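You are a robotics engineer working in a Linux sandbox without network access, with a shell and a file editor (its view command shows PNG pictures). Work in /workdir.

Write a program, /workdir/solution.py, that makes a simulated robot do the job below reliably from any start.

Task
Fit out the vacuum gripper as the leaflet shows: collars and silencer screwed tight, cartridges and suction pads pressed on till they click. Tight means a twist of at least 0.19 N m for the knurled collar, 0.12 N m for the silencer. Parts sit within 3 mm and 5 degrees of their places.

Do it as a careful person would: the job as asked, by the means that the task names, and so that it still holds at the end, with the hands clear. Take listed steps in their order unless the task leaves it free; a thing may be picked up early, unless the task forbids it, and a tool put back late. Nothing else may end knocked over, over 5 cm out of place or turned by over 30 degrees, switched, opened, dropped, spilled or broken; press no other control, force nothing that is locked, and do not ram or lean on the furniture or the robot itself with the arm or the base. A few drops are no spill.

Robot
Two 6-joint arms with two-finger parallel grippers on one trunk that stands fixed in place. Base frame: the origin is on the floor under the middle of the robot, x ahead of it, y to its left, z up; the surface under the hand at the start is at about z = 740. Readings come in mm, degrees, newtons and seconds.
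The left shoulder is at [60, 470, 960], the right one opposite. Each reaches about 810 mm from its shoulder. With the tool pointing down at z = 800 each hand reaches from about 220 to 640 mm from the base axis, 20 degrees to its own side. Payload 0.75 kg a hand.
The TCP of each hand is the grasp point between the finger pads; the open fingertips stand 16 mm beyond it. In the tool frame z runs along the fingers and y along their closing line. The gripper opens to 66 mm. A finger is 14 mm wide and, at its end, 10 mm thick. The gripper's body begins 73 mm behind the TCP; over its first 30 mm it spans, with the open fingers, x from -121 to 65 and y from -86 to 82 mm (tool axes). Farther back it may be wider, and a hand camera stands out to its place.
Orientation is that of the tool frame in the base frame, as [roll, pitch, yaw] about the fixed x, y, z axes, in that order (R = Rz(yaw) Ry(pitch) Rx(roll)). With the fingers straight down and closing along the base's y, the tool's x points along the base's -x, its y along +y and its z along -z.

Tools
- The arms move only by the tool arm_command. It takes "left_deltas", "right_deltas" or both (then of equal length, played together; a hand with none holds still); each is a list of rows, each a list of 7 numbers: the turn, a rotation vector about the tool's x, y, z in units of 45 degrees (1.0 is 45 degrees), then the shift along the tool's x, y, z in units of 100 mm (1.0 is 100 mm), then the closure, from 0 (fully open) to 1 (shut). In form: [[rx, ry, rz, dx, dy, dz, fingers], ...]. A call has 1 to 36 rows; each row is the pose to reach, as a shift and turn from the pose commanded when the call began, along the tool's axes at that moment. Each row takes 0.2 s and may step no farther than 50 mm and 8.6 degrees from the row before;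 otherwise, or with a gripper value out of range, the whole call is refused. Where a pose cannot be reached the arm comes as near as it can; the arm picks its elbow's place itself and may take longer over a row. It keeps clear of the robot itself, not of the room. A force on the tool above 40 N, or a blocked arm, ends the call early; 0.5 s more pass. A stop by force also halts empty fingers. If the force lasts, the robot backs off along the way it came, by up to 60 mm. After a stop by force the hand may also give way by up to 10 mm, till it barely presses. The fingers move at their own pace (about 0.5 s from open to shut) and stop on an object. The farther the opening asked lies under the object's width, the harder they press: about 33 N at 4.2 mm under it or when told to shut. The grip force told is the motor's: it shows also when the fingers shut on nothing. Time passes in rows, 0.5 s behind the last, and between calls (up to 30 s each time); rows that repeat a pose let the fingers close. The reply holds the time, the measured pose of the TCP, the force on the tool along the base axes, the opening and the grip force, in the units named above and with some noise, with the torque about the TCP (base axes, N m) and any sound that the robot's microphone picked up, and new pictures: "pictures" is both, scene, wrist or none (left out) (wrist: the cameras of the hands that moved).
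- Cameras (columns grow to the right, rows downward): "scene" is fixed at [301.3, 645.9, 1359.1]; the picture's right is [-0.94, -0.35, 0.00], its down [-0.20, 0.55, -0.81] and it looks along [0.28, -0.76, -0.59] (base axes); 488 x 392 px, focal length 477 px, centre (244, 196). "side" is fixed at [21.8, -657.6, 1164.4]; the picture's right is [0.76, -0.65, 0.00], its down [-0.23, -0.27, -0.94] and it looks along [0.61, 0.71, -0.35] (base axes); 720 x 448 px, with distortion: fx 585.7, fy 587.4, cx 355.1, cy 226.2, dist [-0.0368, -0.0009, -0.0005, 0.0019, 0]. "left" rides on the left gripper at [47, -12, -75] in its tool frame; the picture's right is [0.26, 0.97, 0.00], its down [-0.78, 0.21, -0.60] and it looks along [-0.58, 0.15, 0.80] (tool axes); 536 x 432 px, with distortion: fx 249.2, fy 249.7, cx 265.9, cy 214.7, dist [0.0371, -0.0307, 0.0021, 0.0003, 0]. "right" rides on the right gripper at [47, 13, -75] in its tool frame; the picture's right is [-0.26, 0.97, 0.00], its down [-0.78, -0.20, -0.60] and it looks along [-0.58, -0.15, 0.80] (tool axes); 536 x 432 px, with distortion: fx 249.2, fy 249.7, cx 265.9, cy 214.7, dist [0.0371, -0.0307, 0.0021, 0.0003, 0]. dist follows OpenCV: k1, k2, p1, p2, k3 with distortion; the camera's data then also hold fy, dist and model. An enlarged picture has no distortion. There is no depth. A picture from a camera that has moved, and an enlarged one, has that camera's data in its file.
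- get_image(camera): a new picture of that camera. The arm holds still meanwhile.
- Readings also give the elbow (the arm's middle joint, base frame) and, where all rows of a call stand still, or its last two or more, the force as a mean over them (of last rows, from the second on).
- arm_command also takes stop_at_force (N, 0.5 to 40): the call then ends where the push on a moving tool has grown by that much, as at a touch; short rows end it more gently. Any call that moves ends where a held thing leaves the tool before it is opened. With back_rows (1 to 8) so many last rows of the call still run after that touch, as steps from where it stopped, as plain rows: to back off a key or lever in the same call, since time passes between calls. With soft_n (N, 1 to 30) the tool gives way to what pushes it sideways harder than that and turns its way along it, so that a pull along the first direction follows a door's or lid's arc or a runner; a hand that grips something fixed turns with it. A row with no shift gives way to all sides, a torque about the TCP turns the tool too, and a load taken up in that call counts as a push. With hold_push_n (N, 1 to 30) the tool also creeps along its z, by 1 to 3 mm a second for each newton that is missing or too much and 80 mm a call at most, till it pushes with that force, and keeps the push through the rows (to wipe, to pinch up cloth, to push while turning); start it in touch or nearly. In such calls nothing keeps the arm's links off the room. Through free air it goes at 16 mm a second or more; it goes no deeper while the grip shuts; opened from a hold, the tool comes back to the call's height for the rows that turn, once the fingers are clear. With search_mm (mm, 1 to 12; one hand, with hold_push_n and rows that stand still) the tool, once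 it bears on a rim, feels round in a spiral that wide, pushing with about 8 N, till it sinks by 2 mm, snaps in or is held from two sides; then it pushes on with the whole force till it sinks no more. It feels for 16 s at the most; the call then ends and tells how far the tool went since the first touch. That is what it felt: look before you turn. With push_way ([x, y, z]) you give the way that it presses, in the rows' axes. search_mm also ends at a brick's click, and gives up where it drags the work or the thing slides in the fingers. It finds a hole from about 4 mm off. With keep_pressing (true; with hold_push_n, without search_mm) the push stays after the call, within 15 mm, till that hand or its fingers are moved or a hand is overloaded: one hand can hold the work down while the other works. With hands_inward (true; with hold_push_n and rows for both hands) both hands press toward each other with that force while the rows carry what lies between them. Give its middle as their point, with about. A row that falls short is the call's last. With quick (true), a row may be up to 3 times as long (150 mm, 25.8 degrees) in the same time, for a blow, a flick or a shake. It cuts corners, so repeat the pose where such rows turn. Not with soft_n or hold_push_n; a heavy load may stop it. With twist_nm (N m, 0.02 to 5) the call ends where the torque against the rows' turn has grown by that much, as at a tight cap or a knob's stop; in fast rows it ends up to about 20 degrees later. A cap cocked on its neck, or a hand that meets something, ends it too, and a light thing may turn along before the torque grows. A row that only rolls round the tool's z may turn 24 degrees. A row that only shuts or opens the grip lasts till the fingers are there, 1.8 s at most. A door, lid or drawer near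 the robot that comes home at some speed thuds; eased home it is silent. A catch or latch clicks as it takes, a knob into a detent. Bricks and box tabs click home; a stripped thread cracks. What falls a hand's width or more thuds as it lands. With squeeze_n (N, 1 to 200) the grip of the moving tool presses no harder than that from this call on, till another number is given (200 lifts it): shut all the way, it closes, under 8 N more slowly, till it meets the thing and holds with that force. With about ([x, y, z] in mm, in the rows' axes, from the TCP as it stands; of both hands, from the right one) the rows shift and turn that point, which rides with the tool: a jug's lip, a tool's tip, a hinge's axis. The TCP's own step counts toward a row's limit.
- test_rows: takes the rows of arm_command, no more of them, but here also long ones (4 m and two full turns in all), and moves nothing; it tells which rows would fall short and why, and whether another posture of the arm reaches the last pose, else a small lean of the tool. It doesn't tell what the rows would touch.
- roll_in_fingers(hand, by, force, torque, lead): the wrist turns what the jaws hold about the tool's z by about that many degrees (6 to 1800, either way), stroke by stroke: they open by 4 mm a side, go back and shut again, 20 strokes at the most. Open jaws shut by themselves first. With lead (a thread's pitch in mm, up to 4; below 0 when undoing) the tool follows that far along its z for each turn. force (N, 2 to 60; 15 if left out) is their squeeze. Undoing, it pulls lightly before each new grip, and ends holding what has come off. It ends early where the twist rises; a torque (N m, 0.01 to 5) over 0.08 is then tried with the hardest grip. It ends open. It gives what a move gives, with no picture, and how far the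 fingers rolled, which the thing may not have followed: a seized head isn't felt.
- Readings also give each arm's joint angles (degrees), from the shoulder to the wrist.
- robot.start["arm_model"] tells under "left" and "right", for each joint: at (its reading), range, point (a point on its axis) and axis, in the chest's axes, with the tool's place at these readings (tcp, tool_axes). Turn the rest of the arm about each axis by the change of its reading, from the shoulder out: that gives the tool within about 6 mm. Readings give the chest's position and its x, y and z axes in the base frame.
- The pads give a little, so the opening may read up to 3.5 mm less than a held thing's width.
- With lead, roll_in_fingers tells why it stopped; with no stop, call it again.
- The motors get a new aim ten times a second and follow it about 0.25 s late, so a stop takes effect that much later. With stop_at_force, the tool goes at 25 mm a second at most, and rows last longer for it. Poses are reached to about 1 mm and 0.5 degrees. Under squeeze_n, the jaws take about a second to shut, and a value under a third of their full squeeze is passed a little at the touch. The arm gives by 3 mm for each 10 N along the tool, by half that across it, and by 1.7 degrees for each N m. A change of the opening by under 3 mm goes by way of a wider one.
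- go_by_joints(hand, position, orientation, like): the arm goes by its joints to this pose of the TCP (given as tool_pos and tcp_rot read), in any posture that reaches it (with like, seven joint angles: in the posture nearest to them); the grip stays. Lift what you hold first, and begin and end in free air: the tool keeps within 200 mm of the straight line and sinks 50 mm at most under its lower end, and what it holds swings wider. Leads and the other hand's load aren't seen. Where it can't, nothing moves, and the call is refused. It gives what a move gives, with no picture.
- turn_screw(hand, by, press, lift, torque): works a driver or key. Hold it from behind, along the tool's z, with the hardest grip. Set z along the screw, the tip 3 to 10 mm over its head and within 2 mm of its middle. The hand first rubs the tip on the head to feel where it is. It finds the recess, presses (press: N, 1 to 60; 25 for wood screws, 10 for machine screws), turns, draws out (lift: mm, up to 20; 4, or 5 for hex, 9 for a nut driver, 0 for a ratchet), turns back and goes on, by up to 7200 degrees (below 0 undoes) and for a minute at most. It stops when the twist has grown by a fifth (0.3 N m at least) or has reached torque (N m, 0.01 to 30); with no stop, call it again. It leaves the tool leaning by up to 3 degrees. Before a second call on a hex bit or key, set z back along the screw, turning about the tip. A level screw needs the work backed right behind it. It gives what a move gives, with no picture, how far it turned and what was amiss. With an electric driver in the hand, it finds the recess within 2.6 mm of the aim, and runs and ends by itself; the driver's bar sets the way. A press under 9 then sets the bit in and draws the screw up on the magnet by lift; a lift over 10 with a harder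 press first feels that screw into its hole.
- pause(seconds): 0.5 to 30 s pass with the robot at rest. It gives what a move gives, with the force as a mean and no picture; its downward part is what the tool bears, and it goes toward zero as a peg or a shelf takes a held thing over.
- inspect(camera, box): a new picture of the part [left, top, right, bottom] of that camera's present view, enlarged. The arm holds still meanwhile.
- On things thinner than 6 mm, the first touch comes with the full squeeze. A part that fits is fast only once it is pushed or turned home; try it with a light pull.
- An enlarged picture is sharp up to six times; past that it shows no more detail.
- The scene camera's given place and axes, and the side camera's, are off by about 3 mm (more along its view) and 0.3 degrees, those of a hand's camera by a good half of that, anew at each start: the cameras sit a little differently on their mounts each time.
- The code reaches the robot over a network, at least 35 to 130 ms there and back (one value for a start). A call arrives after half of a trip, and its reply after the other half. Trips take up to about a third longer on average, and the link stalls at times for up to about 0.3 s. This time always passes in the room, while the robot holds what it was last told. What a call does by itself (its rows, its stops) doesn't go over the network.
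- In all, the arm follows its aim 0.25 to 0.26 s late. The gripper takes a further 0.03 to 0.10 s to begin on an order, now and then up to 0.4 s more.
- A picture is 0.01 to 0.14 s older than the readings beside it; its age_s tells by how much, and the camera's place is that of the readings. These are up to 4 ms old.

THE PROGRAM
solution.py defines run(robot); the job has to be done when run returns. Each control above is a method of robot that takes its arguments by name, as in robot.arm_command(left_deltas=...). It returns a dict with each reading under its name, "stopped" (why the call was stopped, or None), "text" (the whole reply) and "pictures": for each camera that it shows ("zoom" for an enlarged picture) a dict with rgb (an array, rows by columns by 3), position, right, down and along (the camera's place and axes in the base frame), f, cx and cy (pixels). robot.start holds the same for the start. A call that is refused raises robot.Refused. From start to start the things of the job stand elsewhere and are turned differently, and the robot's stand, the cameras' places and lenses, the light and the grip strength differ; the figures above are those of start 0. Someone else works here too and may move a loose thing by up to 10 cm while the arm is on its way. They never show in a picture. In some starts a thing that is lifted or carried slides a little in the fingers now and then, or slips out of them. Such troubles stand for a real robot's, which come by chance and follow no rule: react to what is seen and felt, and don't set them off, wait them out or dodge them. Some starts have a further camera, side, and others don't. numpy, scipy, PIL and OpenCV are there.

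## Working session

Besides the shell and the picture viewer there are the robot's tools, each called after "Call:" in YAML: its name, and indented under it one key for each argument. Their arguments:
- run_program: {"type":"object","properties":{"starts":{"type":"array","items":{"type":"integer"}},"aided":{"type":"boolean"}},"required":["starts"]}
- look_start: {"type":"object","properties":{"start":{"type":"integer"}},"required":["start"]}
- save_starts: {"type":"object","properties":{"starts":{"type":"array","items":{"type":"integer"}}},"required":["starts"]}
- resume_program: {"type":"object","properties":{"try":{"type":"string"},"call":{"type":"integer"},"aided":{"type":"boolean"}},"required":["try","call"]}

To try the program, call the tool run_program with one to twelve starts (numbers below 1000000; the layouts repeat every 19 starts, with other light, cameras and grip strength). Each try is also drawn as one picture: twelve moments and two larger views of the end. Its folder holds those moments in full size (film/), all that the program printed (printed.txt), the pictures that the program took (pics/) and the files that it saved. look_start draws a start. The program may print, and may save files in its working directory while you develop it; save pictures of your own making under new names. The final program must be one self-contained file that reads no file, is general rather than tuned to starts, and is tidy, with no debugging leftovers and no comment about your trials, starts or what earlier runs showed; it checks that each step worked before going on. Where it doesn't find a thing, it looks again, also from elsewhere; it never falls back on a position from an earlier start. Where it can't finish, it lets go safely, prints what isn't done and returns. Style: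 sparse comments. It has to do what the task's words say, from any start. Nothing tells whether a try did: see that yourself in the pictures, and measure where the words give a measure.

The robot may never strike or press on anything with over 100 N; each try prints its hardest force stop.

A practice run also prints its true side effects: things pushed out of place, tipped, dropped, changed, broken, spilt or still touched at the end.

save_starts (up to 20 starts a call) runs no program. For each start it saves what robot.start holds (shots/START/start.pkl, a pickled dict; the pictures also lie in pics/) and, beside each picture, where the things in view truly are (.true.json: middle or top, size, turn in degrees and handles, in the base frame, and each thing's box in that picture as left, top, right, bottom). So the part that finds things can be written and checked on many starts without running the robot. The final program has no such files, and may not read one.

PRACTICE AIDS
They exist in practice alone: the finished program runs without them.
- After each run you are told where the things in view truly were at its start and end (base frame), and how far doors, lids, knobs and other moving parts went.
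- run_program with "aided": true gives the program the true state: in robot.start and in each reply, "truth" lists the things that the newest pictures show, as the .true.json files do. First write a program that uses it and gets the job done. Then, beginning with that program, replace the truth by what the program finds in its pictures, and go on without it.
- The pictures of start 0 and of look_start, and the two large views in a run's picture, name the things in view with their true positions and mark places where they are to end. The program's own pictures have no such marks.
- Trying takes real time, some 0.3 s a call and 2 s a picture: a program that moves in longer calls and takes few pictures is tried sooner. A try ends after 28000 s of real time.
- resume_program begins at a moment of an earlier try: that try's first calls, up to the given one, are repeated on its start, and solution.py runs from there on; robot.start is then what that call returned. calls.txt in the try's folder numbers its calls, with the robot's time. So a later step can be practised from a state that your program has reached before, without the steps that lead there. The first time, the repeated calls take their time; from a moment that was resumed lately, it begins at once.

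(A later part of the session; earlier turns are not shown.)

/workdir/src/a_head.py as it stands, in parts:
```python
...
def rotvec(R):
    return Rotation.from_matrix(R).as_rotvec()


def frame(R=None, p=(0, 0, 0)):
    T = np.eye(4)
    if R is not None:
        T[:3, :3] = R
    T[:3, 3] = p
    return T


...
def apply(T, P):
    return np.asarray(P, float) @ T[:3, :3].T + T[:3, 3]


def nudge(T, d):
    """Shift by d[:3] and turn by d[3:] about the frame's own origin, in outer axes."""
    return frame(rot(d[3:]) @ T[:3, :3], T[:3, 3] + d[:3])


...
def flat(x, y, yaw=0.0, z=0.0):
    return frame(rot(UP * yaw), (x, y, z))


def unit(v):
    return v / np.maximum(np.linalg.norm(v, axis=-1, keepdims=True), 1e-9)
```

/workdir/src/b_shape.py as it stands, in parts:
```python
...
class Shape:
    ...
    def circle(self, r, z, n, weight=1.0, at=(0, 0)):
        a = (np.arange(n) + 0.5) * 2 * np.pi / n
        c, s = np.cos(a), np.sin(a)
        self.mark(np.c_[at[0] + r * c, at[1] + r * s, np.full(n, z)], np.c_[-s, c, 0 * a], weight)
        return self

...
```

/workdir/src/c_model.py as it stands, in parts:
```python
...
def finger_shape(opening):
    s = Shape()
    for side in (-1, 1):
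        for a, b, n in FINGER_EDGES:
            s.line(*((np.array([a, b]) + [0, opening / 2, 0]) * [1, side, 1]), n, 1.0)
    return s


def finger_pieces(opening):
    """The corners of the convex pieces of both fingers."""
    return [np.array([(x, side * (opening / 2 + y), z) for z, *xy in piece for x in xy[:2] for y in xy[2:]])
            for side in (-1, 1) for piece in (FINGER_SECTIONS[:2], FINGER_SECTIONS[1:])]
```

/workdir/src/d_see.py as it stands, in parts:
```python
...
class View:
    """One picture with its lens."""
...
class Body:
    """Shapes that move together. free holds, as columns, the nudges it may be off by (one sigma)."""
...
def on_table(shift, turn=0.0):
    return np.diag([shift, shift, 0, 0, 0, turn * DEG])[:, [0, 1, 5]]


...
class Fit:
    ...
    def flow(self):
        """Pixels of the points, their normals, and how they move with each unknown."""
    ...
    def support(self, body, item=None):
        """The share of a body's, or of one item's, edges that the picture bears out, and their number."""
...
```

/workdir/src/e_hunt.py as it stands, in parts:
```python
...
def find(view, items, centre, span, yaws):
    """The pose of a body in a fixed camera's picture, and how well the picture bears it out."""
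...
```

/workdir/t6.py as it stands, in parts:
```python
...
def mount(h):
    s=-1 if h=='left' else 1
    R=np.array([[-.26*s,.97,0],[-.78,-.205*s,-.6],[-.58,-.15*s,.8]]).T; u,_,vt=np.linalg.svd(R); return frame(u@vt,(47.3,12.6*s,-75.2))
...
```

View /workdir/v/a.png

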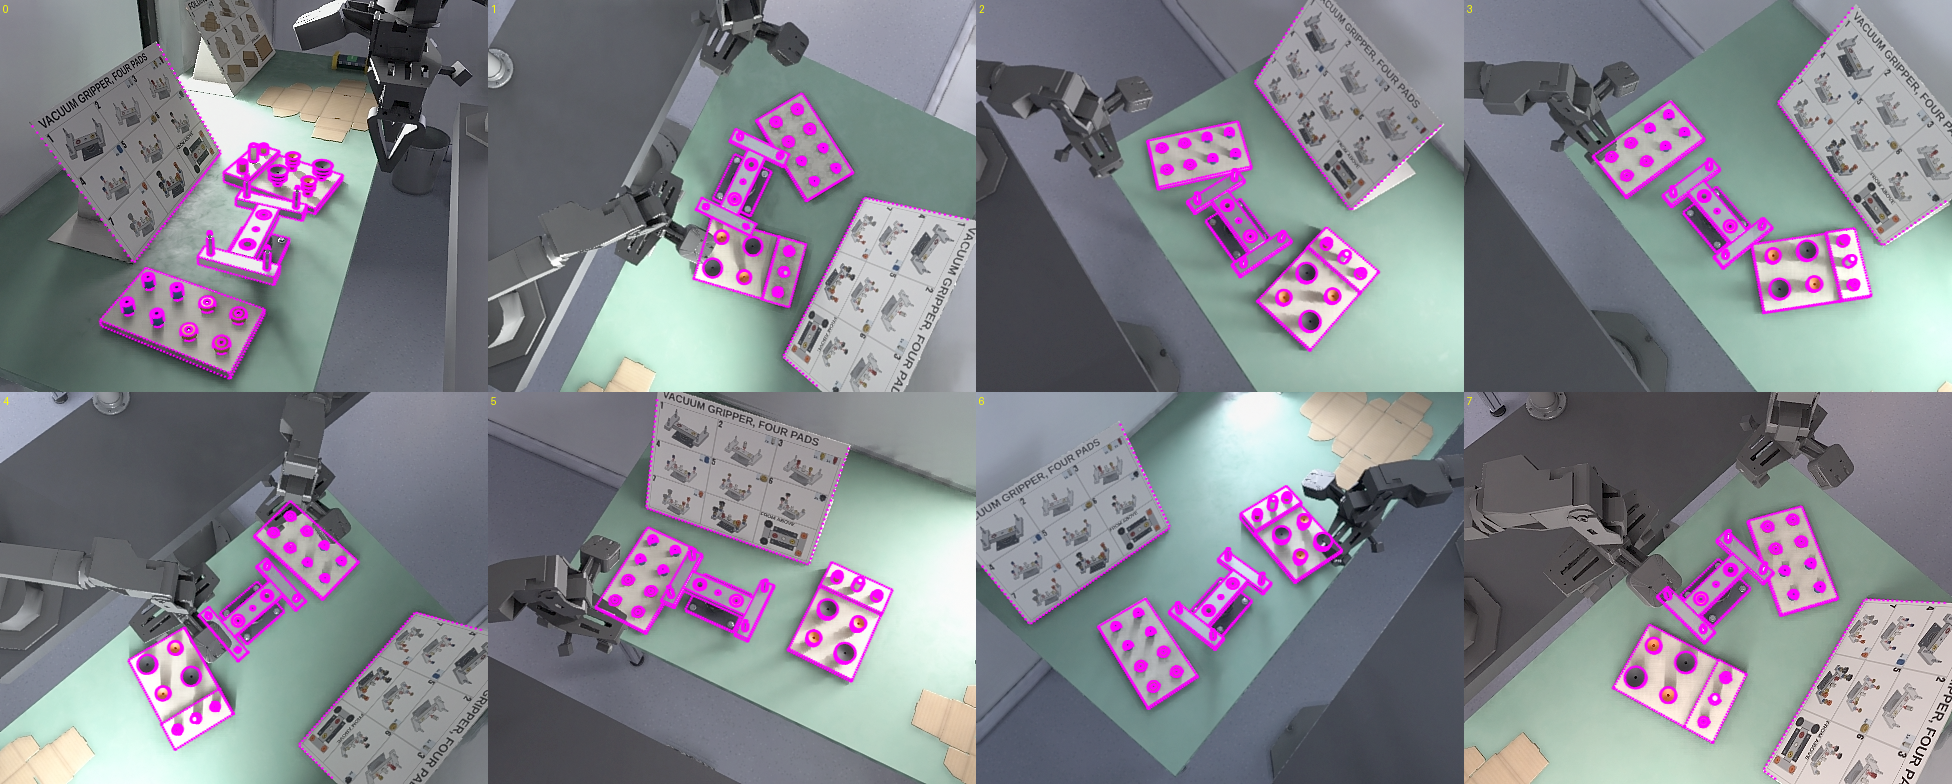

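```bash
cd /workdir && cat > src/f_arm.py <<'EOF'
# ---------------------------------------------------------------- arms

PLAY = np.array([0.19, 0.95, 0.43, 0.14, 0.25, 0.19]) * DEG
SAG = np.array([0, -1.25, -0.35, 0, -0.25, 0]) * DEG
SPAN = 66.0


def cross_matrix(v):
    return np.array([[0, -v[2], v[1]], [v[2], 0, -v[0]], [-v[1], v[0], 0]])


def lean(heading, tilt):
    """Fingers down, their tips tilted away along heading, the camera on the near side."""
    return rot(UP * heading) @ rot([0, np.pi - tilt, 0])


def raised(T, height):
    return frame(T[:3, :3], T[:3, 3] + UP * height)


def between(A, B, mm, degrees):
    d = gap(B, A)
    n = int(max(np.linalg.norm(d[:3]) / mm, np.linalg.norm(d[3:]) / (degrees * DEG))) + 1
    return [nudge(A, d * (k + 1) / n) for k in range(n)]


class Chain:
    """The arm as its motors reckon it."""

    def __init__(self, model, chest):
        self.joints = [k for k, (lo, hi) in enumerate(model["range"]) if hi > lo]
        self.at, self.range = (np.radians(model[k])[self.joints] for k in ("at", "range"))
        self.points = apply(chest, model["point"])[self.joints]
        self.axes = unit(np.array(model["axis"])[self.joints] @ chest[:3, :3].T)
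        self.tool = chest @ frame(Rotation.from_matrix(np.transpose(model["tool_axes"])).as_matrix(), model["tcp"])

    def forward(self, q):
        """The tool's pose, its Jacobian and a point on each axis."""
        R, t, axes, points = np.eye(3), np.zeros(3), np.zeros((6, 3)), np.zeros((6, 3))
        for k in range(6):
            axes[k], points[k] = R @ self.axes[k], R @ self.points[k] + t
            R = R @ rot(self.axes[k] * (q[k] - self.at[k]))
            t = points[k] - R @ self.points[k]
        T = frame(R, t) @ self.tool
        return T, np.vstack([np.cross(axes, T[:3, 3] - points).T, axes.T]), points


class Arm:
    """Moves one hand to true poses: takes up the play in its joints and learns how its readings err."""

    def __init__(self, robot, hand):
        start = robot.start
        self.robot, self.hand = robot, hand
        self.chain = Chain(start["arm_model"][hand], frame(np.transpose(start["chest axes"]), start["chest position"]))
        self.shoulder = self.chain.points[1]
        self.slack, self.closure, self.q = np.zeros(6), 0.0, None
        self.error = np.zeros(15)
        self.doubt = np.diag(np.r_[np.array([1.5, 1.5, 1.5, 2.5, 2.5, 2.5]) * DEG, 7, 7, 4, LOCAL] ** 2)
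        self.read(start)
        told = frame(Rotation.from_euler("xyz", start[hand + "_tcp_rot"], degrees=True).as_matrix(),
                     start[hand + "_tool_pos"])
        self.mount = inv(told) @ View(start["pictures"][hand]).pose
        self.held = self.hold = None

    def read(self, reply):
        q = np.radians(reply[self.hand + "_joint angles"])[self.chain.joints]
        _, J, points = self.chain.forward(q)
        # The elbow's place is told more finely than the angles.
        A = np.cross(J[3:, :2].T, points[2] - points[:2]).T
        q[:2] += np.linalg.solve(A.T @ A + 80 ** 2 * np.eye(2), A.T @ (reply[self.hand + "_elbow"] - points[2]))
        if self.q is not None:
            self.forget(abs(q - self.q))
        self.q, self.reply = q, reply
        self.opening = reply[self.hand + "_opening"]
        self.force = np.array(reply[self.hand + "_wrist_force"])

    def forget(self, travel):
        kept = np.exp(-np.linalg.norm(travel * [3, 3, 3, 2, 2, 1]) - 0.02 * (travel.max() > 0.2 * DEG))
        fade = np.r_[np.ones(9), np.full(6, kept)]
        self.error *= fade
        self.doubt = self.doubt * np.outer(fade, fade) + np.diag(
            np.r_[travel * 0.01 * DEG * [1, 1, 1, 2, 2, 2], 0, 0, 0, (1 - kept ** 2) * LOCAL ** 2])

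    def true(self, q):
        T, J, _ = self.chain.forward(q + self.error[:6])
        return nudge(T, self.error[9:] + np.r_[self.error[6:9], 0, 0, 0]), J

    @property
    def pose(self):
        return self.true(self.q)[0]

    def eye_doubt(self):
        """The camera's pose, how it hangs on the errors, and its covariance."""
        T, J = self.true(self.q)
        eye, shift = T @ self.mount, np.eye(6)
        shift[:3, 3:] = -cross_matrix(eye[:3, 3] - T[:3, 3])
        H = shift @ np.c_[J, np.eye(6)[:, :3], np.eye(6)]
        return eye, H, H @ self.doubt @ H.T

    def learn(self, seen, spread):
        """Takes in where a picture has put the camera."""
        for k in range(3):
            eye, H, S = self.eye_doubt()
            K = self.doubt @ H.T @ np.linalg.inv(S)
            self.error += K @ gap(seen, eye)
        self.doubt -= K @ (S - np.linalg.inv(np.linalg.inv(spread) + np.linalg.inv(S))) @ K.T

    def solve(self, T, q):
        for _ in range(25):
            at, J = self.true(q)
            miss = gap(T, at)
            if np.linalg.norm(miss * [1, 1, 1, 200, 200, 200]) < 0.02:
                return q
            step = np.linalg.lstsq(J, miss, rcond=None)[0]
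            q = np.clip(q + step * min(1, 0.25 / abs(step).max()), *self.chain.range.T)
        raise Trouble("the %s hand cannot reach there" % self.hand)

    def call(self, control, **given):
        reply = getattr(self.robot, control)(**given)
        self.read(reply)
        return reply

    def drive(self, path, rest=1, **options):
        """Plays joint angles as rows, each joint led by its play. Returns the reply."""
        reached, aims, slacks = self.q.copy(), [self.q + SAG + self.slack], []
        for q in path:
            moves = abs(q - reached) > 0.025 * DEG
            slack = np.where(moves, PLAY * np.sign(q - reached), slacks[-1] if slacks else self.slack)
            reached = np.where(moves, q, reached)
            aims.append(reached + SAG + slack)
            slacks.append(slack)
        self.slack = slacks[-1]
        return self.play(aims, rest, **options)

    def play(self, aims, rest=1, **options):
        poses = [self.chain.forward(q)[0] for q in aims]
        poses = poses[:1] + [T for A, B in zip(poses, poses[1:]) for T in between(A, B, 48, 8.4)]
        poses += poses[-1:] * rest
        for k in range(0, len(poses) - 1, 36):
            steps = [inv(poses[k]) @ T for T in poses[k + 1:k + 37]]
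            rows = [[*map(float, np.r_[rotvec(T[:3, :3]) / (45 * DEG), T[:3, 3] / 100]), self.closure] for T in steps]
            reply = self.call("arm_command", **{self.hand + "_deltas": rows}, **options)
            if reply["stopped"]:
                break
        return reply

    def follow(self, poses, rest=1, **options):
        path = [self.q]
        for T in poses:
            path.append(self.solve(T, path[-1]))
        return self.drive(path[1:], rest, **options)

    def line(self, T, mm=25.0, rest=1, **options):
        return self.follow(between(self.pose, T, mm, 7), rest, **options)

    def settle(self, T, within=0.5, tries=4):
        """Corrects the hand's place till the fingertips read within so many mm of it."""
        for _ in range(tries):
            d = gap(T @ frame(None, PINCH), self.pose @ frame(None, PINCH))
            if np.linalg.norm(d * [1, 1, 0.6, 50, 50, 20]) < within:
                break
            self.line(T, 15.0)

    def fingers(self, opening, **options):
        self.closure = float(np.clip(1 - opening / SPAN, 0, 1))
        return self.call("arm_command", **{self.hand + "_deltas": [[0.0] * 6 + [self.closure]]}, **options)


EOF
python3 - <<'EOF'
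s=open('/workdir/src/f_arm.py').read()
s=s.replace("SPAN = 66.0\n","LOCAL = np.array([1.2, 1.2, 1.2, 0.4 * DEG, 0.4 * DEG, 0.4 * DEG])\nSPAN = 66.0\n\n\nclass Trouble(Exception):\n    pass\n")
open('/workdir/src/f_arm.py','w').write(s)
EOF
cat > src/g_bench.py <<'EOF'
# ---------------------------------------------------------------- the bench

class Thing:
    """Something on the bench. Its place is given on its base, or in the room if it has none."""

    def __init__(self, kind, place, base=None):
        self.kind, self.place, self.base = kind, place, base
        self.doubt = np.array([4.0, 1.5])

    @property
    def pose(self):
        return self.base.pose @ self.place if self.base else self.place

    @property
    def shape(self):
        return SHAPES[self.kind]


class Bench:
    """What stands where, kept up to date from the pictures."""

    def __init__(self, robot):
        self.robot, self.things = robot, []
        self.frame = None

    def survey(self):
        view = View(self.robot.get_image(camera="scene")["pictures"]["scene"])
        for kind in ("frame", "sleeve board", "pad board", "leaflet"):
            base = Thing(kind, HERE)
            stock = [Thing(part, flat(x, y, 0, z), base) for part, x, y, z in STOCK.get(kind, [])]
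            items = [(t.shape, t.place) for t in [base] + stock]
            if kind == "leaflet":
                score, base.place = find(view, items, (700, 0), (150, 300), np.arange(-40, 41, 2) * DEG)
            else:
                score, base.place = find(view, items, (480, 0), (240, 480), np.arange(0, 360, 6) * DEG)
            self.things += [base] + stock
        self.frame = self.things[0]
        self.frame.doubt = np.zeros(2)

    def calibrate(self, arm):
        """Finds how the camera sits on the hand, from the fingers in its picture."""
        view = self.picture(arm)
        free = np.diag([2.2] * 3 + [0.2 * DEG] * 3)
        fit = Fit(view, arm.mount, free, [Body(HERE, [(finger_shape(arm.opening), HERE)])]).run(4)
        if fit.score > 0.55:
            arm.mount = fit.eye
        return fit

    def picture(self, arm):
        return View(arm.call("get_image", camera=arm.hand)["pictures"][arm.hand])

    def look(self, arm, view=None):
        """Corrects the hand's pose, and those of the loose things, from the hand's picture."""
        view = view or self.picture(arm)
        eye, _, S = arm.eye_doubt()
        roots = [t for t in self.things if t.base is None and t.kind != "leaflet"]
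        members = [[root] + [t for t in self.things if t.base is root] for root in roots]
        bodies = [Body(root.place, [(t.shape, HERE if t is root else t.place) for t in group],
                       on_table(*root.doubt) if root.doubt.any() else None) for root, group in zip(roots, members)]
        free = np.linalg.cholesky(S)
        fingers = [apply(inv(arm.mount), V) for V in finger_pieces(arm.opening)]
        screens = [(arm.held.shape, arm.pose @ arm.hold)] if arm.held else []
        fit = Fit(view, eye, free, bodies, screens, fingers).run()
        fit.members = members
        if fit.score > 0.42:
            arm.learn(fit.eye, 4 * free @ fit.spread[:6, :6] @ free.T)
            for k, root in enumerate(roots):
                if root.doubt.any() and fit.support(k)[1] > 30:
                    root.place, root.doubt = fit.poses[k], np.array([1.0, 0.4])
        return fit

    def look_at_grip(self, arm, view, loose=1.0):
        """Finds how the held part sits between the fingers."""
        pivot = frame(None, PINCH)
        free = np.diag(np.array([1.5, 0.4, 1.5, 1.5 * DEG, 4 * DEG, 0]) * loose)[:, :5]
        fingers = [apply(inv(arm.mount), V) for V in finger_pieces(arm.opening)]
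        body = Body(pivot, [(arm.held.shape, inv(pivot) @ arm.hold)], free)
        fit = Fit(view, arm.mount, np.zeros((6, 0)), [body], fingers=fingers, margin=0.008).run()
        fit.hold = fit.poses[0] @ body.items[0][1]
        return fit


EOF
cat > dev.py <<'EOF'
import pickle, time
np.set_printoptions(precision=2, suppress=True, linewidth=220)
LOG = []


class Spy:
    def __init__(self, robot, n=0):
        self.r, self.n, self.start, self.Refused, self.truth = robot, n, robot.start, robot.Refused, None

    def __getattr__(self, name):
        f = getattr(self.r, name)

        def call(**k):
            r = f(**k)
            self.n += 1
            if r.get("truth"):
                self.truth = r["truth"]
            LOG.append((self.n, name, k, {a: b for a, b in r.items() if a not in ("pictures", "truth")}))
            return r
        return call


def draw(fit, name):
    im = cv2.resize((255 * (fit.view.rgb / 255.) ** .75).astype(np.uint8), None, fx=1.5, fy=1.5, interpolation=cv2.INTER_CUBIC)
    for f in (fit, getattr(fit, "also", None)):
        if f is not None and len(f.hits):
            for u, h in zip(f.flow()[0], f.hits):
                cv2.circle(im, tuple(np.round(((u + .5) * 1.5 - .5) * 16).astype(int)), 12, (0, 255, 0) if h > .4 else (255, 0, 255), -1, cv2.LINE_AA, 4)
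    cv2.imwrite(name + ".jpg", im[..., ::-1], [cv2.IMWRITE_JPEG_QUALITY, 90])


def say(arm, tag):
    r = arm.reply
    text = r["text"]
    extra = [l for l in text.split("\n") if not l.startswith(("left_", "right_", "chest", "t:")) and l.strip()]
    print("#%d" % arm.robot.n, tag, "t", r["t"], "tip", apply(arm.pose, PINCH) - [0, 0, TABLE], "F", arm.force, "T", r[arm.hand + "_ft_torque"],
          "o", arm.opening, r[arm.hand + "_finger_force"], "|", " ".join(extra)[:400], flush=True)
EOF
cat > build.sh <<'EOF'
#!/bin/bash
# usage: build.sh [extra files]
cd /workdir; cat src/[a-x]_*.py "$@" > solution.py; python3 -m py_compile solution.py && wc -l solution.py
EOF
chmod +x build.sh
cat > e1.py <<'EOF'
SEEN=[]
def look(bench,arm,tag):
    before=arm.pose; view=bench.picture(arm); fit=bench.look(arm,view); d=gap(arm.pose,before)
    SEEN.append((arm.hand,arm.q.copy(),arm.slack.copy(),arm.pose,fit.score,arm.robot.n))
    s=''
    if arm.held:
        g=fit.also=bench.look_at_grip(arm,view); e=gap(g.hold,arm.hold); s='grip %.2f n%d %s %s'%(g.score,len(g.hits),e[:3],e[3:]/DEG)
    print('#%d look'%arm.robot.n,tag,'%.2f'%fit.score,len(fit.hits),d[:3],d[3:]/DEG,s,flush=True); draw(fit,'f%03d_%s'%(arm.robot.n,tag)); return fit
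def pinch_pose(p,R): return frame(R,p)@frame(None,-PINCH)
def heading(arm,p): d=p-arm.shoulder; return np.arctan2(d[1],d[0])
def setup(robot):
    robot=Spy(robot); bench=Bench(robot); arms={h:Arm(robot,h) for h in('left','right')}
    for h,a in arms.items():
        a.line(frame(lean(0,0),(300,np.sign(a.shoulder[1])*470,1050)),35)
    bench.survey()
    for a in arms.values():
        m=a.mount; f=bench.calibrate(a); print('mount %.2f'%f.score,gap(a.mount,m)[:3],a.mount[:3,3])
    return robot,bench,arms
def run(robot):
    robot,bench,arms=setup(robot)
    try:
        F=bench.frame.pose
        for h,a in arms.items():
            sg=np.sign(a.shoulder[1]); board=[t for t in bench.things if t.kind==('sleeve board' if h=='left' else 'pad board')][0]
            for i,(p,tl) in enumerate([(apply(F,[-20,sg*90,190]),20),(apply(F,[-50,sg*88,140]),10),(apply(board.pose,[-60,0,90]),5),(apply(board.pose,[60,0,90]),35),(apply(F,[50,sg*88,140]),25),(apply(F,[0,0,140]),30)]):
                T=pinch_pose(p,lean(heading(a,p),tl*DEG))
                a.line(raised(T,30)); a.line(T,15); print(' after line',gap(a.pose,T)[:3]); look(bench,a,h+str(i))
                for k in range(3):
                    a.line(T,15); print(' corr',gap(a.pose,T)[:3],(a.q-a.solve(T,a.q))/DEG)
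                look(bench,a,h+str(i)+'b')
                a.line(raised(T,50))
            # touch the table in front of the frame
            p=apply(F,[-100,sg*30,20]); T=pinch_pose(p,lean(heading(a,p)+sg*0*DEG,12*DEG)); a.line(raised(T,130)); a.fingers(20); a.line(raised(T,30)); look(bench,a,h+'t'); a.line(T); look(bench,a,h+'t'); a.settle(T)
            z0=a.pose
            q=a.q.copy()
            for k in range(1,22):
                qn=a.solve(raised(z0,-2.0*k),q); sl=PLAY*np.sign(qn-q)
                a.play([q+SAG+a.slack,qn+SAG+sl],0); a.slack=sl; q=qn; say(a,'down %d'%(2*k)); print('     lag',(q-a.q)/DEG)
                if k in(9,12,16,21): look(bench,a,h+'c%d'%k)
                if a.reply['stopped'] or np.linalg.norm(a.force)>30: break
            a.play([q+SAG+a.slack,a.solve(raised(T,30),q)+SAG]); a.line(raised(T,150)); a.fingers(66)
            a.line(frame(lean(0,0),(300,sg*470,1050)),35)
    finally:
        pickle.dump((robot.start['arm_model'],LOG,SEEN),open('log.pkl','wb'))
EOF
./build.sh dev.py e1.py
```

```text
836 solution.py
```

Call:
run_program:
  starts: [5,7]

```text
start 5: the program crashed; ended at 12 s after 4 calls; force stops 0; side effects: none; picture: runs/005_start5/film.png
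truly, at the start (base frame, mm): spacer sleeve middle [576.0, 223.0, 765.0], turned 88.0 degrees; spacer sleeve middle [574.0, 163.0, 765.0], turned 88.0 degrees; spacer sleeve middle [520.0, 225.0, 765.0], turned 88.0 degrees; spacer sleeve middle [518.0, 165.0, 765.0], turned 88.0 degrees; knurled collar middle [464.0, 226.0, 760.0], turned 88.0 degrees; large suction pad middle [585.0, -208.0, 772.0], turned 88.0 degrees; knurled collar middle [462.0, 167.0, 760.0], turned 88.0 degrees; large suction pad middle [508.0, -277.0, 772.0], turned 88.0 degrees; knurled collar middle [408.0, 228.0, 760.0], turned 88.0 degrees; small suction pad middle [582.0, -280.0, 772.0], turned 88.0 degrees; knurled collar middle [406.0, 168.0, 760.0], turned 88.0 degrees; small suction pad middle [511.0, -205.0, 772.0], turned 88.0 degrees; silencer middle [668.0, -247.0, 784.0], turned 88.0 degrees; ejector cartridge middle [669.0, -199.0, 771.0], turned 88.0 degrees; filter cartridge middle [666.0, -295.0, 768.0], turned 88.0 degrees; brown mailer front wall middle [405.0, -670.0, 741.0], turned to 0.0 degrees (shut 90.0, open 0.0)
truly, at the end (base frame, mm): spacer sleeve middle [576.0, 223.0, 765.0], turned 88.0 degrees; spacer sleeve middle [574.0, 163.0, 765.0], turned 88.0 degrees; spacer sleeve middle [520.0, 225.0, 765.0], turned 88.0 degrees; spacer sleeve middle [518.0, 165.0, 765.0], turned 88.0 degrees; knurled collar middle [464.0, 226.0, 760.0], turned 88.0 degrees; large suction pad middle [585.0, -208.0, 772.0], turned 88.0 degrees; knurled collar middle [462.0, 167.0, 760.0], turned 88.0 degrees; large suction pad middle [508.0, -277.0, 772.0], turned 88.0 degrees; knurled collar middle [408.0, 228.0, 760.0], turned 88.0 degrees; small suction pad middle [582.0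, -280.0, 772.0], turned 88.0 degrees; knurled collar middle [406.0, 168.0, 760.0], turned 88.0 degrees; small suction pad middle [511.0, -205.0, 772.0], turned 88.0 degrees; silencer middle [668.0, -247.0, 784.0], turned 88.0 degrees; ejector cartridge middle [669.0, -199.0, 771.0], turned 88.0 degrees; filter cartridge middle [666.0, -295.0, 768.0], turned 88.0 degrees; brown mailer left front ear middle [407.0, -565.0, 741.0], turned to -0.0 degrees (shut 90.0, open 0.0)
truly, parts that move: brown mailer front wall turns from 90 (shut) to 0 (open) degrees: 0 at the start, 0 to 0 on the way, 0 at the end; brown mailer left front ear turns from 90 (shut) to 0 (open) degrees: -0 at the start, -0 to -0 on the way, -0 at the end
Traceback (most recent call last):
  File "solution.py", line 812, in run
    robot,bench,arms=setup(robot)
                     ~~~~~^^^^^^^
  File "solution.py", line 809, in setup
    m=a.mount; f=bench.calibrate(a); print('mount %.2f'%f.score,gap(a.mount,m)[:3],a.mount[:3,3])
                 ~~~~~~~~~~~~~~~^^^
  File "solution.py", line 715, in calibrate
    view = self.picture(arm)
  File "solution.py", line 723, in picture
    return View(arm.call("get_image", camera=arm.hand)["pictures"][arm.hand])
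                ~~~~~~~~^^^^^^^^^^^^^^^^^^^^^^^^^^^^^^
  File "solution.py", line 625, in call
    self.read(reply)
    ~~~~~~~~~^^^^^^^
  File "solution.py", line 571, in read
    q = np.radians(reply[self.hand + "_joint angles"])[self.chain.joints]
                   ~~~~~^^^^^^^^^^^^^^^^^^^^^^^^^^^^^
KeyError: 'left_joint angles'

start 7: the program crashed; ended at 12 s after 4 calls; force stops 0; side effects: none; picture: runs/005_start7/film.png
truly, at the start (base frame, mm): spacer sleeve middle [515.0, 130.0, 765.0], turned 61.0 degrees; spacer sleeve middle [486.0, 78.0, 765.0], turned 61.0 degrees; spacer sleeve middle [466.0, 157.0, 765.0], turned 61.0 degrees; spacer sleeve middle [437.0, 105.0, 765.0], turned 61.0 degrees; knurled collar middle [417.0, 184.0, 760.0], turned 61.0 degrees; large suction pad middle [429.0, -185.0, 772.0], turned 107.0 degrees; knurled collar middle [388.0, 132.0, 760.0], turned 61.0 degrees; large suction pad middle [379.0, -276.0, 772.0], turned 107.0 degrees; knurled collar middle [368.0, 212.0, 760.0], turned 61.0 degrees; small suction pad middle [450.0, -254.0, 772.0], turned 107.0 degrees; knurled collar middle [339.0, 159.0, 760.0], turned 61.0 degrees; small suction pad middle [358.0, -207.0, 772.0], turned 107.0 degrees; silencer middle [519.0, -195.0, 784.0], turned 107.0 degrees; ejector cartridge middle [505.0, -149.0, 771.0], turned 107.0 degrees; filter cartridge middle [534.0, -241.0, 768.0], turned 107.0 degrees; sleeve board middle [427.0, 145.0, 750.0], turned -119.0 degrees
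truly, at the end (base frame, mm): spacer sleeve middle [515.0, 130.0, 765.0], turned 61.0 degrees; spacer sleeve middle [486.0, 78.0, 765.0], turned 61.0 degrees; spacer sleeve middle [466.0, 157.0, 765.0], turned 61.0 degrees; spacer sleeve middle [437.0, 105.0, 765.0], turned 61.0 degrees; knurled collar middle [417.0, 184.0, 760.0], turned 61.0 degrees; large suction pad middle [429.0, -185.0, 772.0], turned 107.0 degrees; knurled collar middle [388.0, 132.0, 760.0], turned 61.0 degrees; large suction pad middle [379.0, -276.0, 772.0], turned 107.0 degrees; knurled collar middle [368.0, 212.0, 760.0], turned 61.0 degrees; small suction pad middle [450.0, -254.0, 772.0], turned 107.0 degrees; knurled collar middle [339.0, 159.0, 760.0], turned 61.0 degrees; small suction pad middle [358.0, -207.0, 772.0], turned 107.0 degrees; silencer middle [519.0, -195.0, 784.0], turned 107.0 degrees; ejector cartridge middle [505.0, -149.0, 771.0], turned 107.0 degrees; filter cartridge middle [534.0, -241.0, 768.0], turned 107.0 degrees; brown mailer left inner wall middle [331.0, -537.0, 741.0], turned to -0.0 degrees (shut 90.0, open 0.0)
truly, parts that move: brown mailer left inner wall turns from 90 (shut) to 0 (open) degrees: -0 at the start, -0 to -0 on the way, -0 at the end
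Traceback (most recent call last):
  File "solution.py", line 812, in run
    robot,bench,arms=setup(robot)
                     ~~~~~^^^^^^^
  File "solution.py", line 809, in setup
    m=a.mount; f=bench.calibrate(a); print('mount %.2f'%f.score,gap(a.mount,m)[:3],a.mount[:3,3])
                 ~~~~~~~~~~~~~~~^^^
  File "solution.py", line 715, in calibrate
    view = self.picture(arm)
  File "solution.py", line 723, in picture
    return View(arm.call("get_image", camera=arm.hand)["pictures"][arm.hand])
                ~~~~~~~~^^^^^^^^^^^^^^^^^^^^^^^^^^^^^^
  File "solution.py", line 625, in call
    self.read(reply)
    ~~~~~~~~~^^^^^^^
  File "solution.py", line 571, in read
    q = np.radians(reply[self.hand + "_joint angles"])[self.chain.joints]
                   ~~~~~^^^^^^^^^^^^^^^^^^^^^^^^^^^^^
KeyError: 'left_joint angles'
```

```bash
cd /workdir && python3 - <<'EOF'
s=open('src/g_bench.py').read()
s=s.replace('''    def picture(self, arm):
        return View(arm.call("get_image", camera=arm.hand)["pictures"][arm.hand])

''','').replace("self.picture(arm)","arm.picture()")
open('src/g_bench.py','w').write(s)
s=open('src/f_arm.py').read()
s=s.replace('''    def fingers(self, opening, **options):
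        self.closure = float(np.clip(1 - opening / SPAN, 0, 1))
        return self.call("arm_command", **{self.hand + "_deltas": [[0.0] * 6 + [self.closure]]}, **options)
''','''    def stay(self, rows=1, **options):
        return self.call("arm_command", **{self.hand + "_deltas": [[0.0] * 6 + [self.closure]] * rows}, **options)

    def fingers(self, opening, **options):
        self.closure = float(np.clip(1 - opening / SPAN, 0, 1))
        return self.stay(**options)

    def picture(self):
        return View(self.stay(pictures="wrist")["pictures"][self.hand])
''')
open('src/f_arm.py','w').write(s)
EOF
sed -i 's/bench.picture(arm)/arm.picture()/' e1.py; cat >> e1.py <<'EOF'
_run=run
def run(robot):
    try: _run(robot)
    finally: print('\n'*60)
EOF
./build.sh dev.py e1.py
```

```text
843 solution.py
```

Call:
run_program:
  starts: [5,7]

```text
start 5: the program ran to its end; ended at 172 s after 131 calls; force stops 1, the hardest at 41 N; side effects: none; picture: runs/006_start5/film.png
truly, at the start (base frame, mm): spacer sleeve middle [576.0, 223.0, 765.0], turned 88.0 degrees; spacer sleeve middle [574.0, 163.0, 765.0], turned 88.0 degrees; spacer sleeve middle [520.0, 225.0, 765.0], turned 88.0 degrees; spacer sleeve middle [518.0, 165.0, 765.0], turned 88.0 degrees; knurled collar middle [464.0, 226.0, 760.0], turned 88.0 degrees; large suction pad middle [585.0, -208.0, 772.0], turned 88.0 degrees; knurled collar middle [462.0, 167.0, 760.0], turned 88.0 degrees; large suction pad middle [508.0, -277.0, 772.0], turned 88.0 degrees; knurled collar middle [408.0, 228.0, 760.0], turned 88.0 degrees; small suction pad middle [582.0, -280.0, 772.0], turned 88.0 degrees; knurled collar middle [406.0, 168.0, 760.0], turned 88.0 degrees; small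 suction pad middle [511.0, -205.0, 772.0], turned 88.0 degrees; silencer middle [668.0, -247.0, 784.0], turned 88.0 degrees; ejector cartridge middle [669.0, -199.0, 771.0], turned 88.0 degrees; filter cartridge middle [666.0, -295.0, 768.0], turned 88.0 degrees; brown mailer front wall middle [405.0, -670.0, 741.0], turned to 0.0 degrees (shut 90.0, open 0.0)
truly, at the end (base frame, mm): spacer sleeve middle [576.0, 223.0, 765.0], turned 88.0 degrees; spacer sleeve middle [574.0, 163.0, 765.0], turned 88.0 degrees; spacer sleeve middle [520.0, 225.0, 765.0], turned 88.0 degrees; spacer sleeve middle [518.0, 165.0, 765.0], turned 88.0 degrees; knurled collar middle [464.0, 226.0, 760.0], turned 88.0 degrees; large suction pad middle [585.0, -208.0, 772.0], turned 88.0 degrees; knurled collar middle [462.0, 167.0, 760.0], turned 88.0 degrees; large suction pad middle [508.0, -277.0, 772.0], turned 88.0 degrees; knurled collar middle [408.0, 228.0, 760.0], turned 88.0 degrees; small suction pad middle [582.0, -280.0, 772.0], turned 88.0 degrees; knurled collar middle [406.0, 168.0, 760.0], turned 88.0 degrees; small suction pad middle [511.0, -205.0, 772.0], turned 88.0 degrees; silencer middle [668.0, -247.0, 784.0], turned 88.0 degrees; ejector cartridge middle [669.0, -199.0, 771.0], turned 88.0 degrees; filter cartridge middle [666.0, -295.0, 768.0], turned 88.0 degrees; brown mailer left front ear middle [407.0, -565.0, 741.0], turned to -0.0 degrees (shut 90.0, open 0.0)
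truly, parts that move: brown mailer front wall turns from 90 (shut) to 0 (open) degrees: 0 at the start, 0 to 0 on the way, 0 at the end; brown mailer left front ear turns from 90 (shut) to 0 (open) degrees: -0 at the start, -0 to -0 on the way, -0 at the end
 1.29] 
 corr [ 1.42 -2.13  1.36] [-0.29 -0.32  0.34  0.13 -0.28 -0.21]
 corr [-1.87  3.1  -5.29] [ 0.46  0.67 -0.24 -0.37  0.01  0.38]
 corr [ 8.   -9.79  5.92] [-1.29 -0.55 -0.13  0.14  0.4  -0.33]
#75 look right0b 0.65 939 [-8.48  8.61 -3.94] [-0.2   0.31  1.14] 
 after line [ 6.37 -5.81  2.56]
#79 look right1 0.67 891 [-3.39  3.19 -4.91] [-0.34  0.23  0.37] 
 corr [-4.22  6.32  5.5 ] [ 0.6  -0.47 -0.14  0.46 -0.12 -0.38]
 corr [ 1.   -4.62 -6.05] [-0.3   0.6  -0.03 -0.33  0.58 -0.09]
 corr [-2.33  1.92  0.33] [ 0.21 -0.18  0.28  0.28 -0.23  0.11]
#83 look right1b 0.68 899 [ 4.39 -3.86  1.37] [ 0.14 -0.19 -0.61] 
 after line [-1.78  6.24  3.9 ]
#87 look right2 0.72 519 [ 2.15 -4.75 -2.23] [ 0.1   0.04 -0.51] 
 corr [-1.47  0.62 -5.06] [ 0.22  0.52  0.07 -0.27 -0.11  0.06]
 corr [ 3.09 -1.67  8.7 ] [-0.35 -0.88 -0.14  0.12  0.1  -0.23]
 corr [-1.79 -0.43 -3.48] [ 0.    0.14  0.45  0.11 -0.29  0.17]
#91 look right2b 0.71 524 [-0.57  0.66 -0.64] [-0.05 -0.01  0.11] 
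 after line [ 1.92 -4.41 -3.49]
#95 look right3 0.67 299 [-1.69  2.71  0.26] [-0.1   0.09  0.19] 
 corr [ 1.63 -0.72  1.5 ] [-0.1   0.14 -0.65 -0.09  0.65  0.13]
 corr [-4.4   7.62 -1.87] [ 0.81 -0.1   0.65 -0.06 -0.64 -0.09]
 corr [1.19 1.62 4.89] [ 0.18 -0.28 -0.36 -0.55  0.26  0.89]
#99 look right3b 0.70 282 [ 1.8  -6.67 -3.16] [-0.1   0.3  -0.55] 
 after line [-1.4   3.01 -1.31]
#103 look right4 0.71 485 [-3.81  6.18 -0.53] [0.18 0.01 0.6 ] 
 corr [ 1.07 -2.04 -3.77] [-0.21  0.18  0.35  0.03 -0.39 -0.28]
 corr [-3.9   4.97 -5.05] [ 0.56  0.76 -0.62  0.02  0.5   0.22]
 corr [ 4.35 -5.71  3.49] [-0.63 -0.6   0.59 -0.08 -0.52  0.12]
#107 look right4b 0.72 503 [-0.71  1.94  5.12] [ 0.23 -0.44  0.13] 
 after line [ 7.7  -7.32  7.4 ]
#111 look right5 0.68 573 [ 1.74 -2.59 -5.46] [-0.27  0.28 -0.05] 
 corr [-8.56  7.76 -1.25] [ 1.09  0.17 -0.13 -0.36  0.11  0.48]
 corr [ 7.37 -8.16 -5.71] [-0.92  0.41  0.17 -0.17 -0.08 -0.  ]
 corr [-0.33  1.23  3.52] [-0.1  -0.23 -0.13  0.82  0.02 -0.69]
#115 look right5b 0.70 655 [-0.72  1.86  6.55] [ 0.19 -0.54  0.15] 
#120 look rightt 0.61 359 [-2.54  1.26 -0.65] [ 0.02 -0.22  0.44] 
#122 look rightt 0.43 289 [ 0.85 -4.41  2.35] [-0.78  0.57 -0.14] 
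#127 down 2 t 164.6 tip [408.04  -2.49  37.11] F [-17.7 -14.2  27.9] T [-1.15, -2.11, -1.52] o 20.2 0.1 | right joints allow a turn about the tool's z of: [170.0, -170.0] stops so far: 1, the hardest at 41 N
     lag [-0.    0.19  0.14  0.   -0.23 -0.  ]

start 7: the program ran to its end; ended at 197 s after 168 calls; force stops 0; side effects: none; picture: runs/006_start7/film.png
truly, at the start (base frame, mm): spacer sleeve middle [515.0, 130.0, 765.0], turned 61.0 degrees; spacer sleeve middle [486.0, 78.0, 765.0], turned 61.0 degrees; spacer sleeve middle [466.0, 157.0, 765.0], turned 61.0 degrees; spacer sleeve middle [437.0, 105.0, 765.0], turned 61.0 degrees; knurled collar middle [417.0, 184.0, 760.0], turned 61.0 degrees; large suction pad middle [429.0, -185.0, 772.0], turned 107.0 degrees; knurled collar middle [388.0, 132.0, 760.0], turned 61.0 degrees; large suction pad middle [379.0, -276.0, 772.0], turned 107.0 degrees; knurled collar middle [368.0, 212.0, 760.0], turned 61.0 degrees; small suction pad middle [450.0, -254.0, 772.0], turned 107.0 degrees; knurled collar middle [339.0, 159.0, 760.0], turned 61.0 degrees; small suction pad middle [358.0, -207.0, 772.0], turned 107.0 degrees; silencer middle [519.0, -195.0, 784.0], turned 107.0 degrees; ejector cartridge middle [505.0, -149.0, 771.0], turned 107.0 degrees; filter cartridge middle [534.0, -241.0, 768.0], turned 107.0 degrees; sleeve board middle [427.0, 145.0, 750.0], turned -119.0 degrees
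truly, at the end (base frame, mm): spacer sleeve middle [515.0, 130.0, 765.0], turned 61.0 degrees; spacer sleeve middle [486.0, 78.0, 765.0], turned 61.0 degrees; spacer sleeve middle [466.0, 157.0, 765.0], turned 61.0 degrees; spacer sleeve middle [437.0, 105.0, 765.0], turned 61.0 degrees; knurled collar middle [417.0, 184.0, 760.0], turned 61.0 degrees; large suction pad middle [429.0, -185.0, 772.0], turned 107.0 degrees; knurled collar middle [388.0, 132.0, 760.0], turned 61.0 degrees; large suction pad middle [379.0, -276.0, 772.0], turned 107.0 degrees; knurled collar middle [368.0, 212.0, 760.0], turned 61.0 degrees; small suction pad middle [450.0, -254.0, 772.0], turned 107.0 degrees; knurled collar middle [339.0, 159.0, 760.0], turned 61.0 degrees; small suction pad middle [358.0, -207.0, 772.0], turned 107.0 degrees; silencer middle [519.0, -195.0, 784.0], turned 107.0 degrees; ejector cartridge middle [505.0, -149.0, 771.0], turned 107.0 degrees; filter cartridge middle [534.0, -241.0, 768.0], turned 107.0 degrees; brown mailer left inner wall middle [331.0, -537.0, 741.0], turned to -0.0 degrees (shut 90.0, open 0.0)
truly, parts that move: brown mailer left inner wall turns from 90 (shut) to 0 (open) degrees: -0 at the start, -0 to -0 on the way, -0 at the end
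 joints allow a turn about the tool's z of: [100.0, 0.0]
     lag [-0.    0.79  0.07  0.   -0.77 -0.  ]
#154 down 8 t 181.4 tip [261.94 -51.14  32.  ] F [-3.8 -2.1 27.9] T [-1.91, -1.37, -0.18] o 19.8 0.1 | right hand out of reach, approached as far as the arm can: row 1 (row 1: the arm would meet the robot's body; short by 3.0 mm and 0.0 degrees) right joints allow a turn about the tool's z of: [100.0, 0.0]
     lag [ 0.    1.06  0.09 -0.   -1.05  0.1 ]
#155 down 10 t 182.2 tip [262.07 -50.39  32.46] F [-3.2 -0.6 28.3] T [-1.92, -1.37, -0.18] o 19.8 0.0 | right joints allow a turn about the tool's z of: [100.0, 0.0]
     lag [ 0.    1.33  0.21 -0.1  -1.34  0.1 ]
#156 down 12 t 183.0 tip [262.07 -50.39  32.46] F [-2.8 -1.2 28.3] T [-1.86, -1.44, -0.17] o 19.8 0.0 | right joints allow a turn about the tool's z of: [100.0, 0.0]
     lag [ 0.    1.6   0.22 -0.11 -1.62  0.11]
#157 down 14 t 183.7 tip [262.07 -50.39  32.46] F [-3.8 -0.4 27.9] T [-1.89, -1.39, -0.17] o 19.8 0.0 | right joints allow a turn about the tool's z of: [100.0, 0.0]
     lag [ 0.    1.87  0.23 -0.11 -1.91  0.11]
#158 down 16 t 184.5 tip [262.07 -50.39  32.46] F [-2.9 -0.4 28.8] T [-1.88, -1.36, -0.15] o 19.8 0.0 | right joints allow a turn about the tool's z of: [100.0, 0.0]
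     lag [ 0.    2.14  0.24 -0.11 -2.19  0.11]
#159 down 18 t 185.3 tip [262.07 -50.39  32.46] F [-3.7 -0.5 28.2] T [-1.86, -1.35, -0.18] o 19.8 0.1 | right joints allow a turn about the tool's z of: [100.0, 0.0]
     lag [ 0.    2.42  0.25 -0.11 -2.47  0.11]
#160 look rightc9 0.55 207 [-0.03 -0.28 -0.43] [-0.26  0.07  0.18] 
#161 down 20 t 186.9 tip [262.01 -50.75  32.03] F [-2.  -0.1 28.9] T [-1.85, -1.41, -0.2] o 19.8 0.0 | right hand out of reach, approached as far as the arm can: row 1 (row 1: the arm would meet the robot's body; short by 3.0 mm and 0.0 degrees) right joints allow a turn about the tool's z of: [100.0, 0.0]
     lag [ 0.01  2.58  0.42 -0.12 -3.07  0.42]
#162 down 22 t 187.6 tip [262.01 -50.75  32.03] F [-3.6 -0.9 27.7] T [-1.83, -1.35, -0.16] o 19.8 0.1 | right joints allow a turn about the tool's z of: [100.0, 0.0]
     lag [ 0.02  2.86  0.42 -0.12 -3.35  0.42]
#163 down 24 t 188.4 tip [258.14 -49.77  26.33] F [-8.  -7.8 28.4] T [-1.63, -1.61, -0.35] o 19.8 0.0 | right joints allow a turn about the tool's z of: [110.0, 0.0]
     lag [-0.42  2.26  0.72 -0.32 -3.63  0.12]
#164 look rightc12 0.54 211 [3.77 1.31 4.96] [ 0.76 -0.3  -0.85]
```

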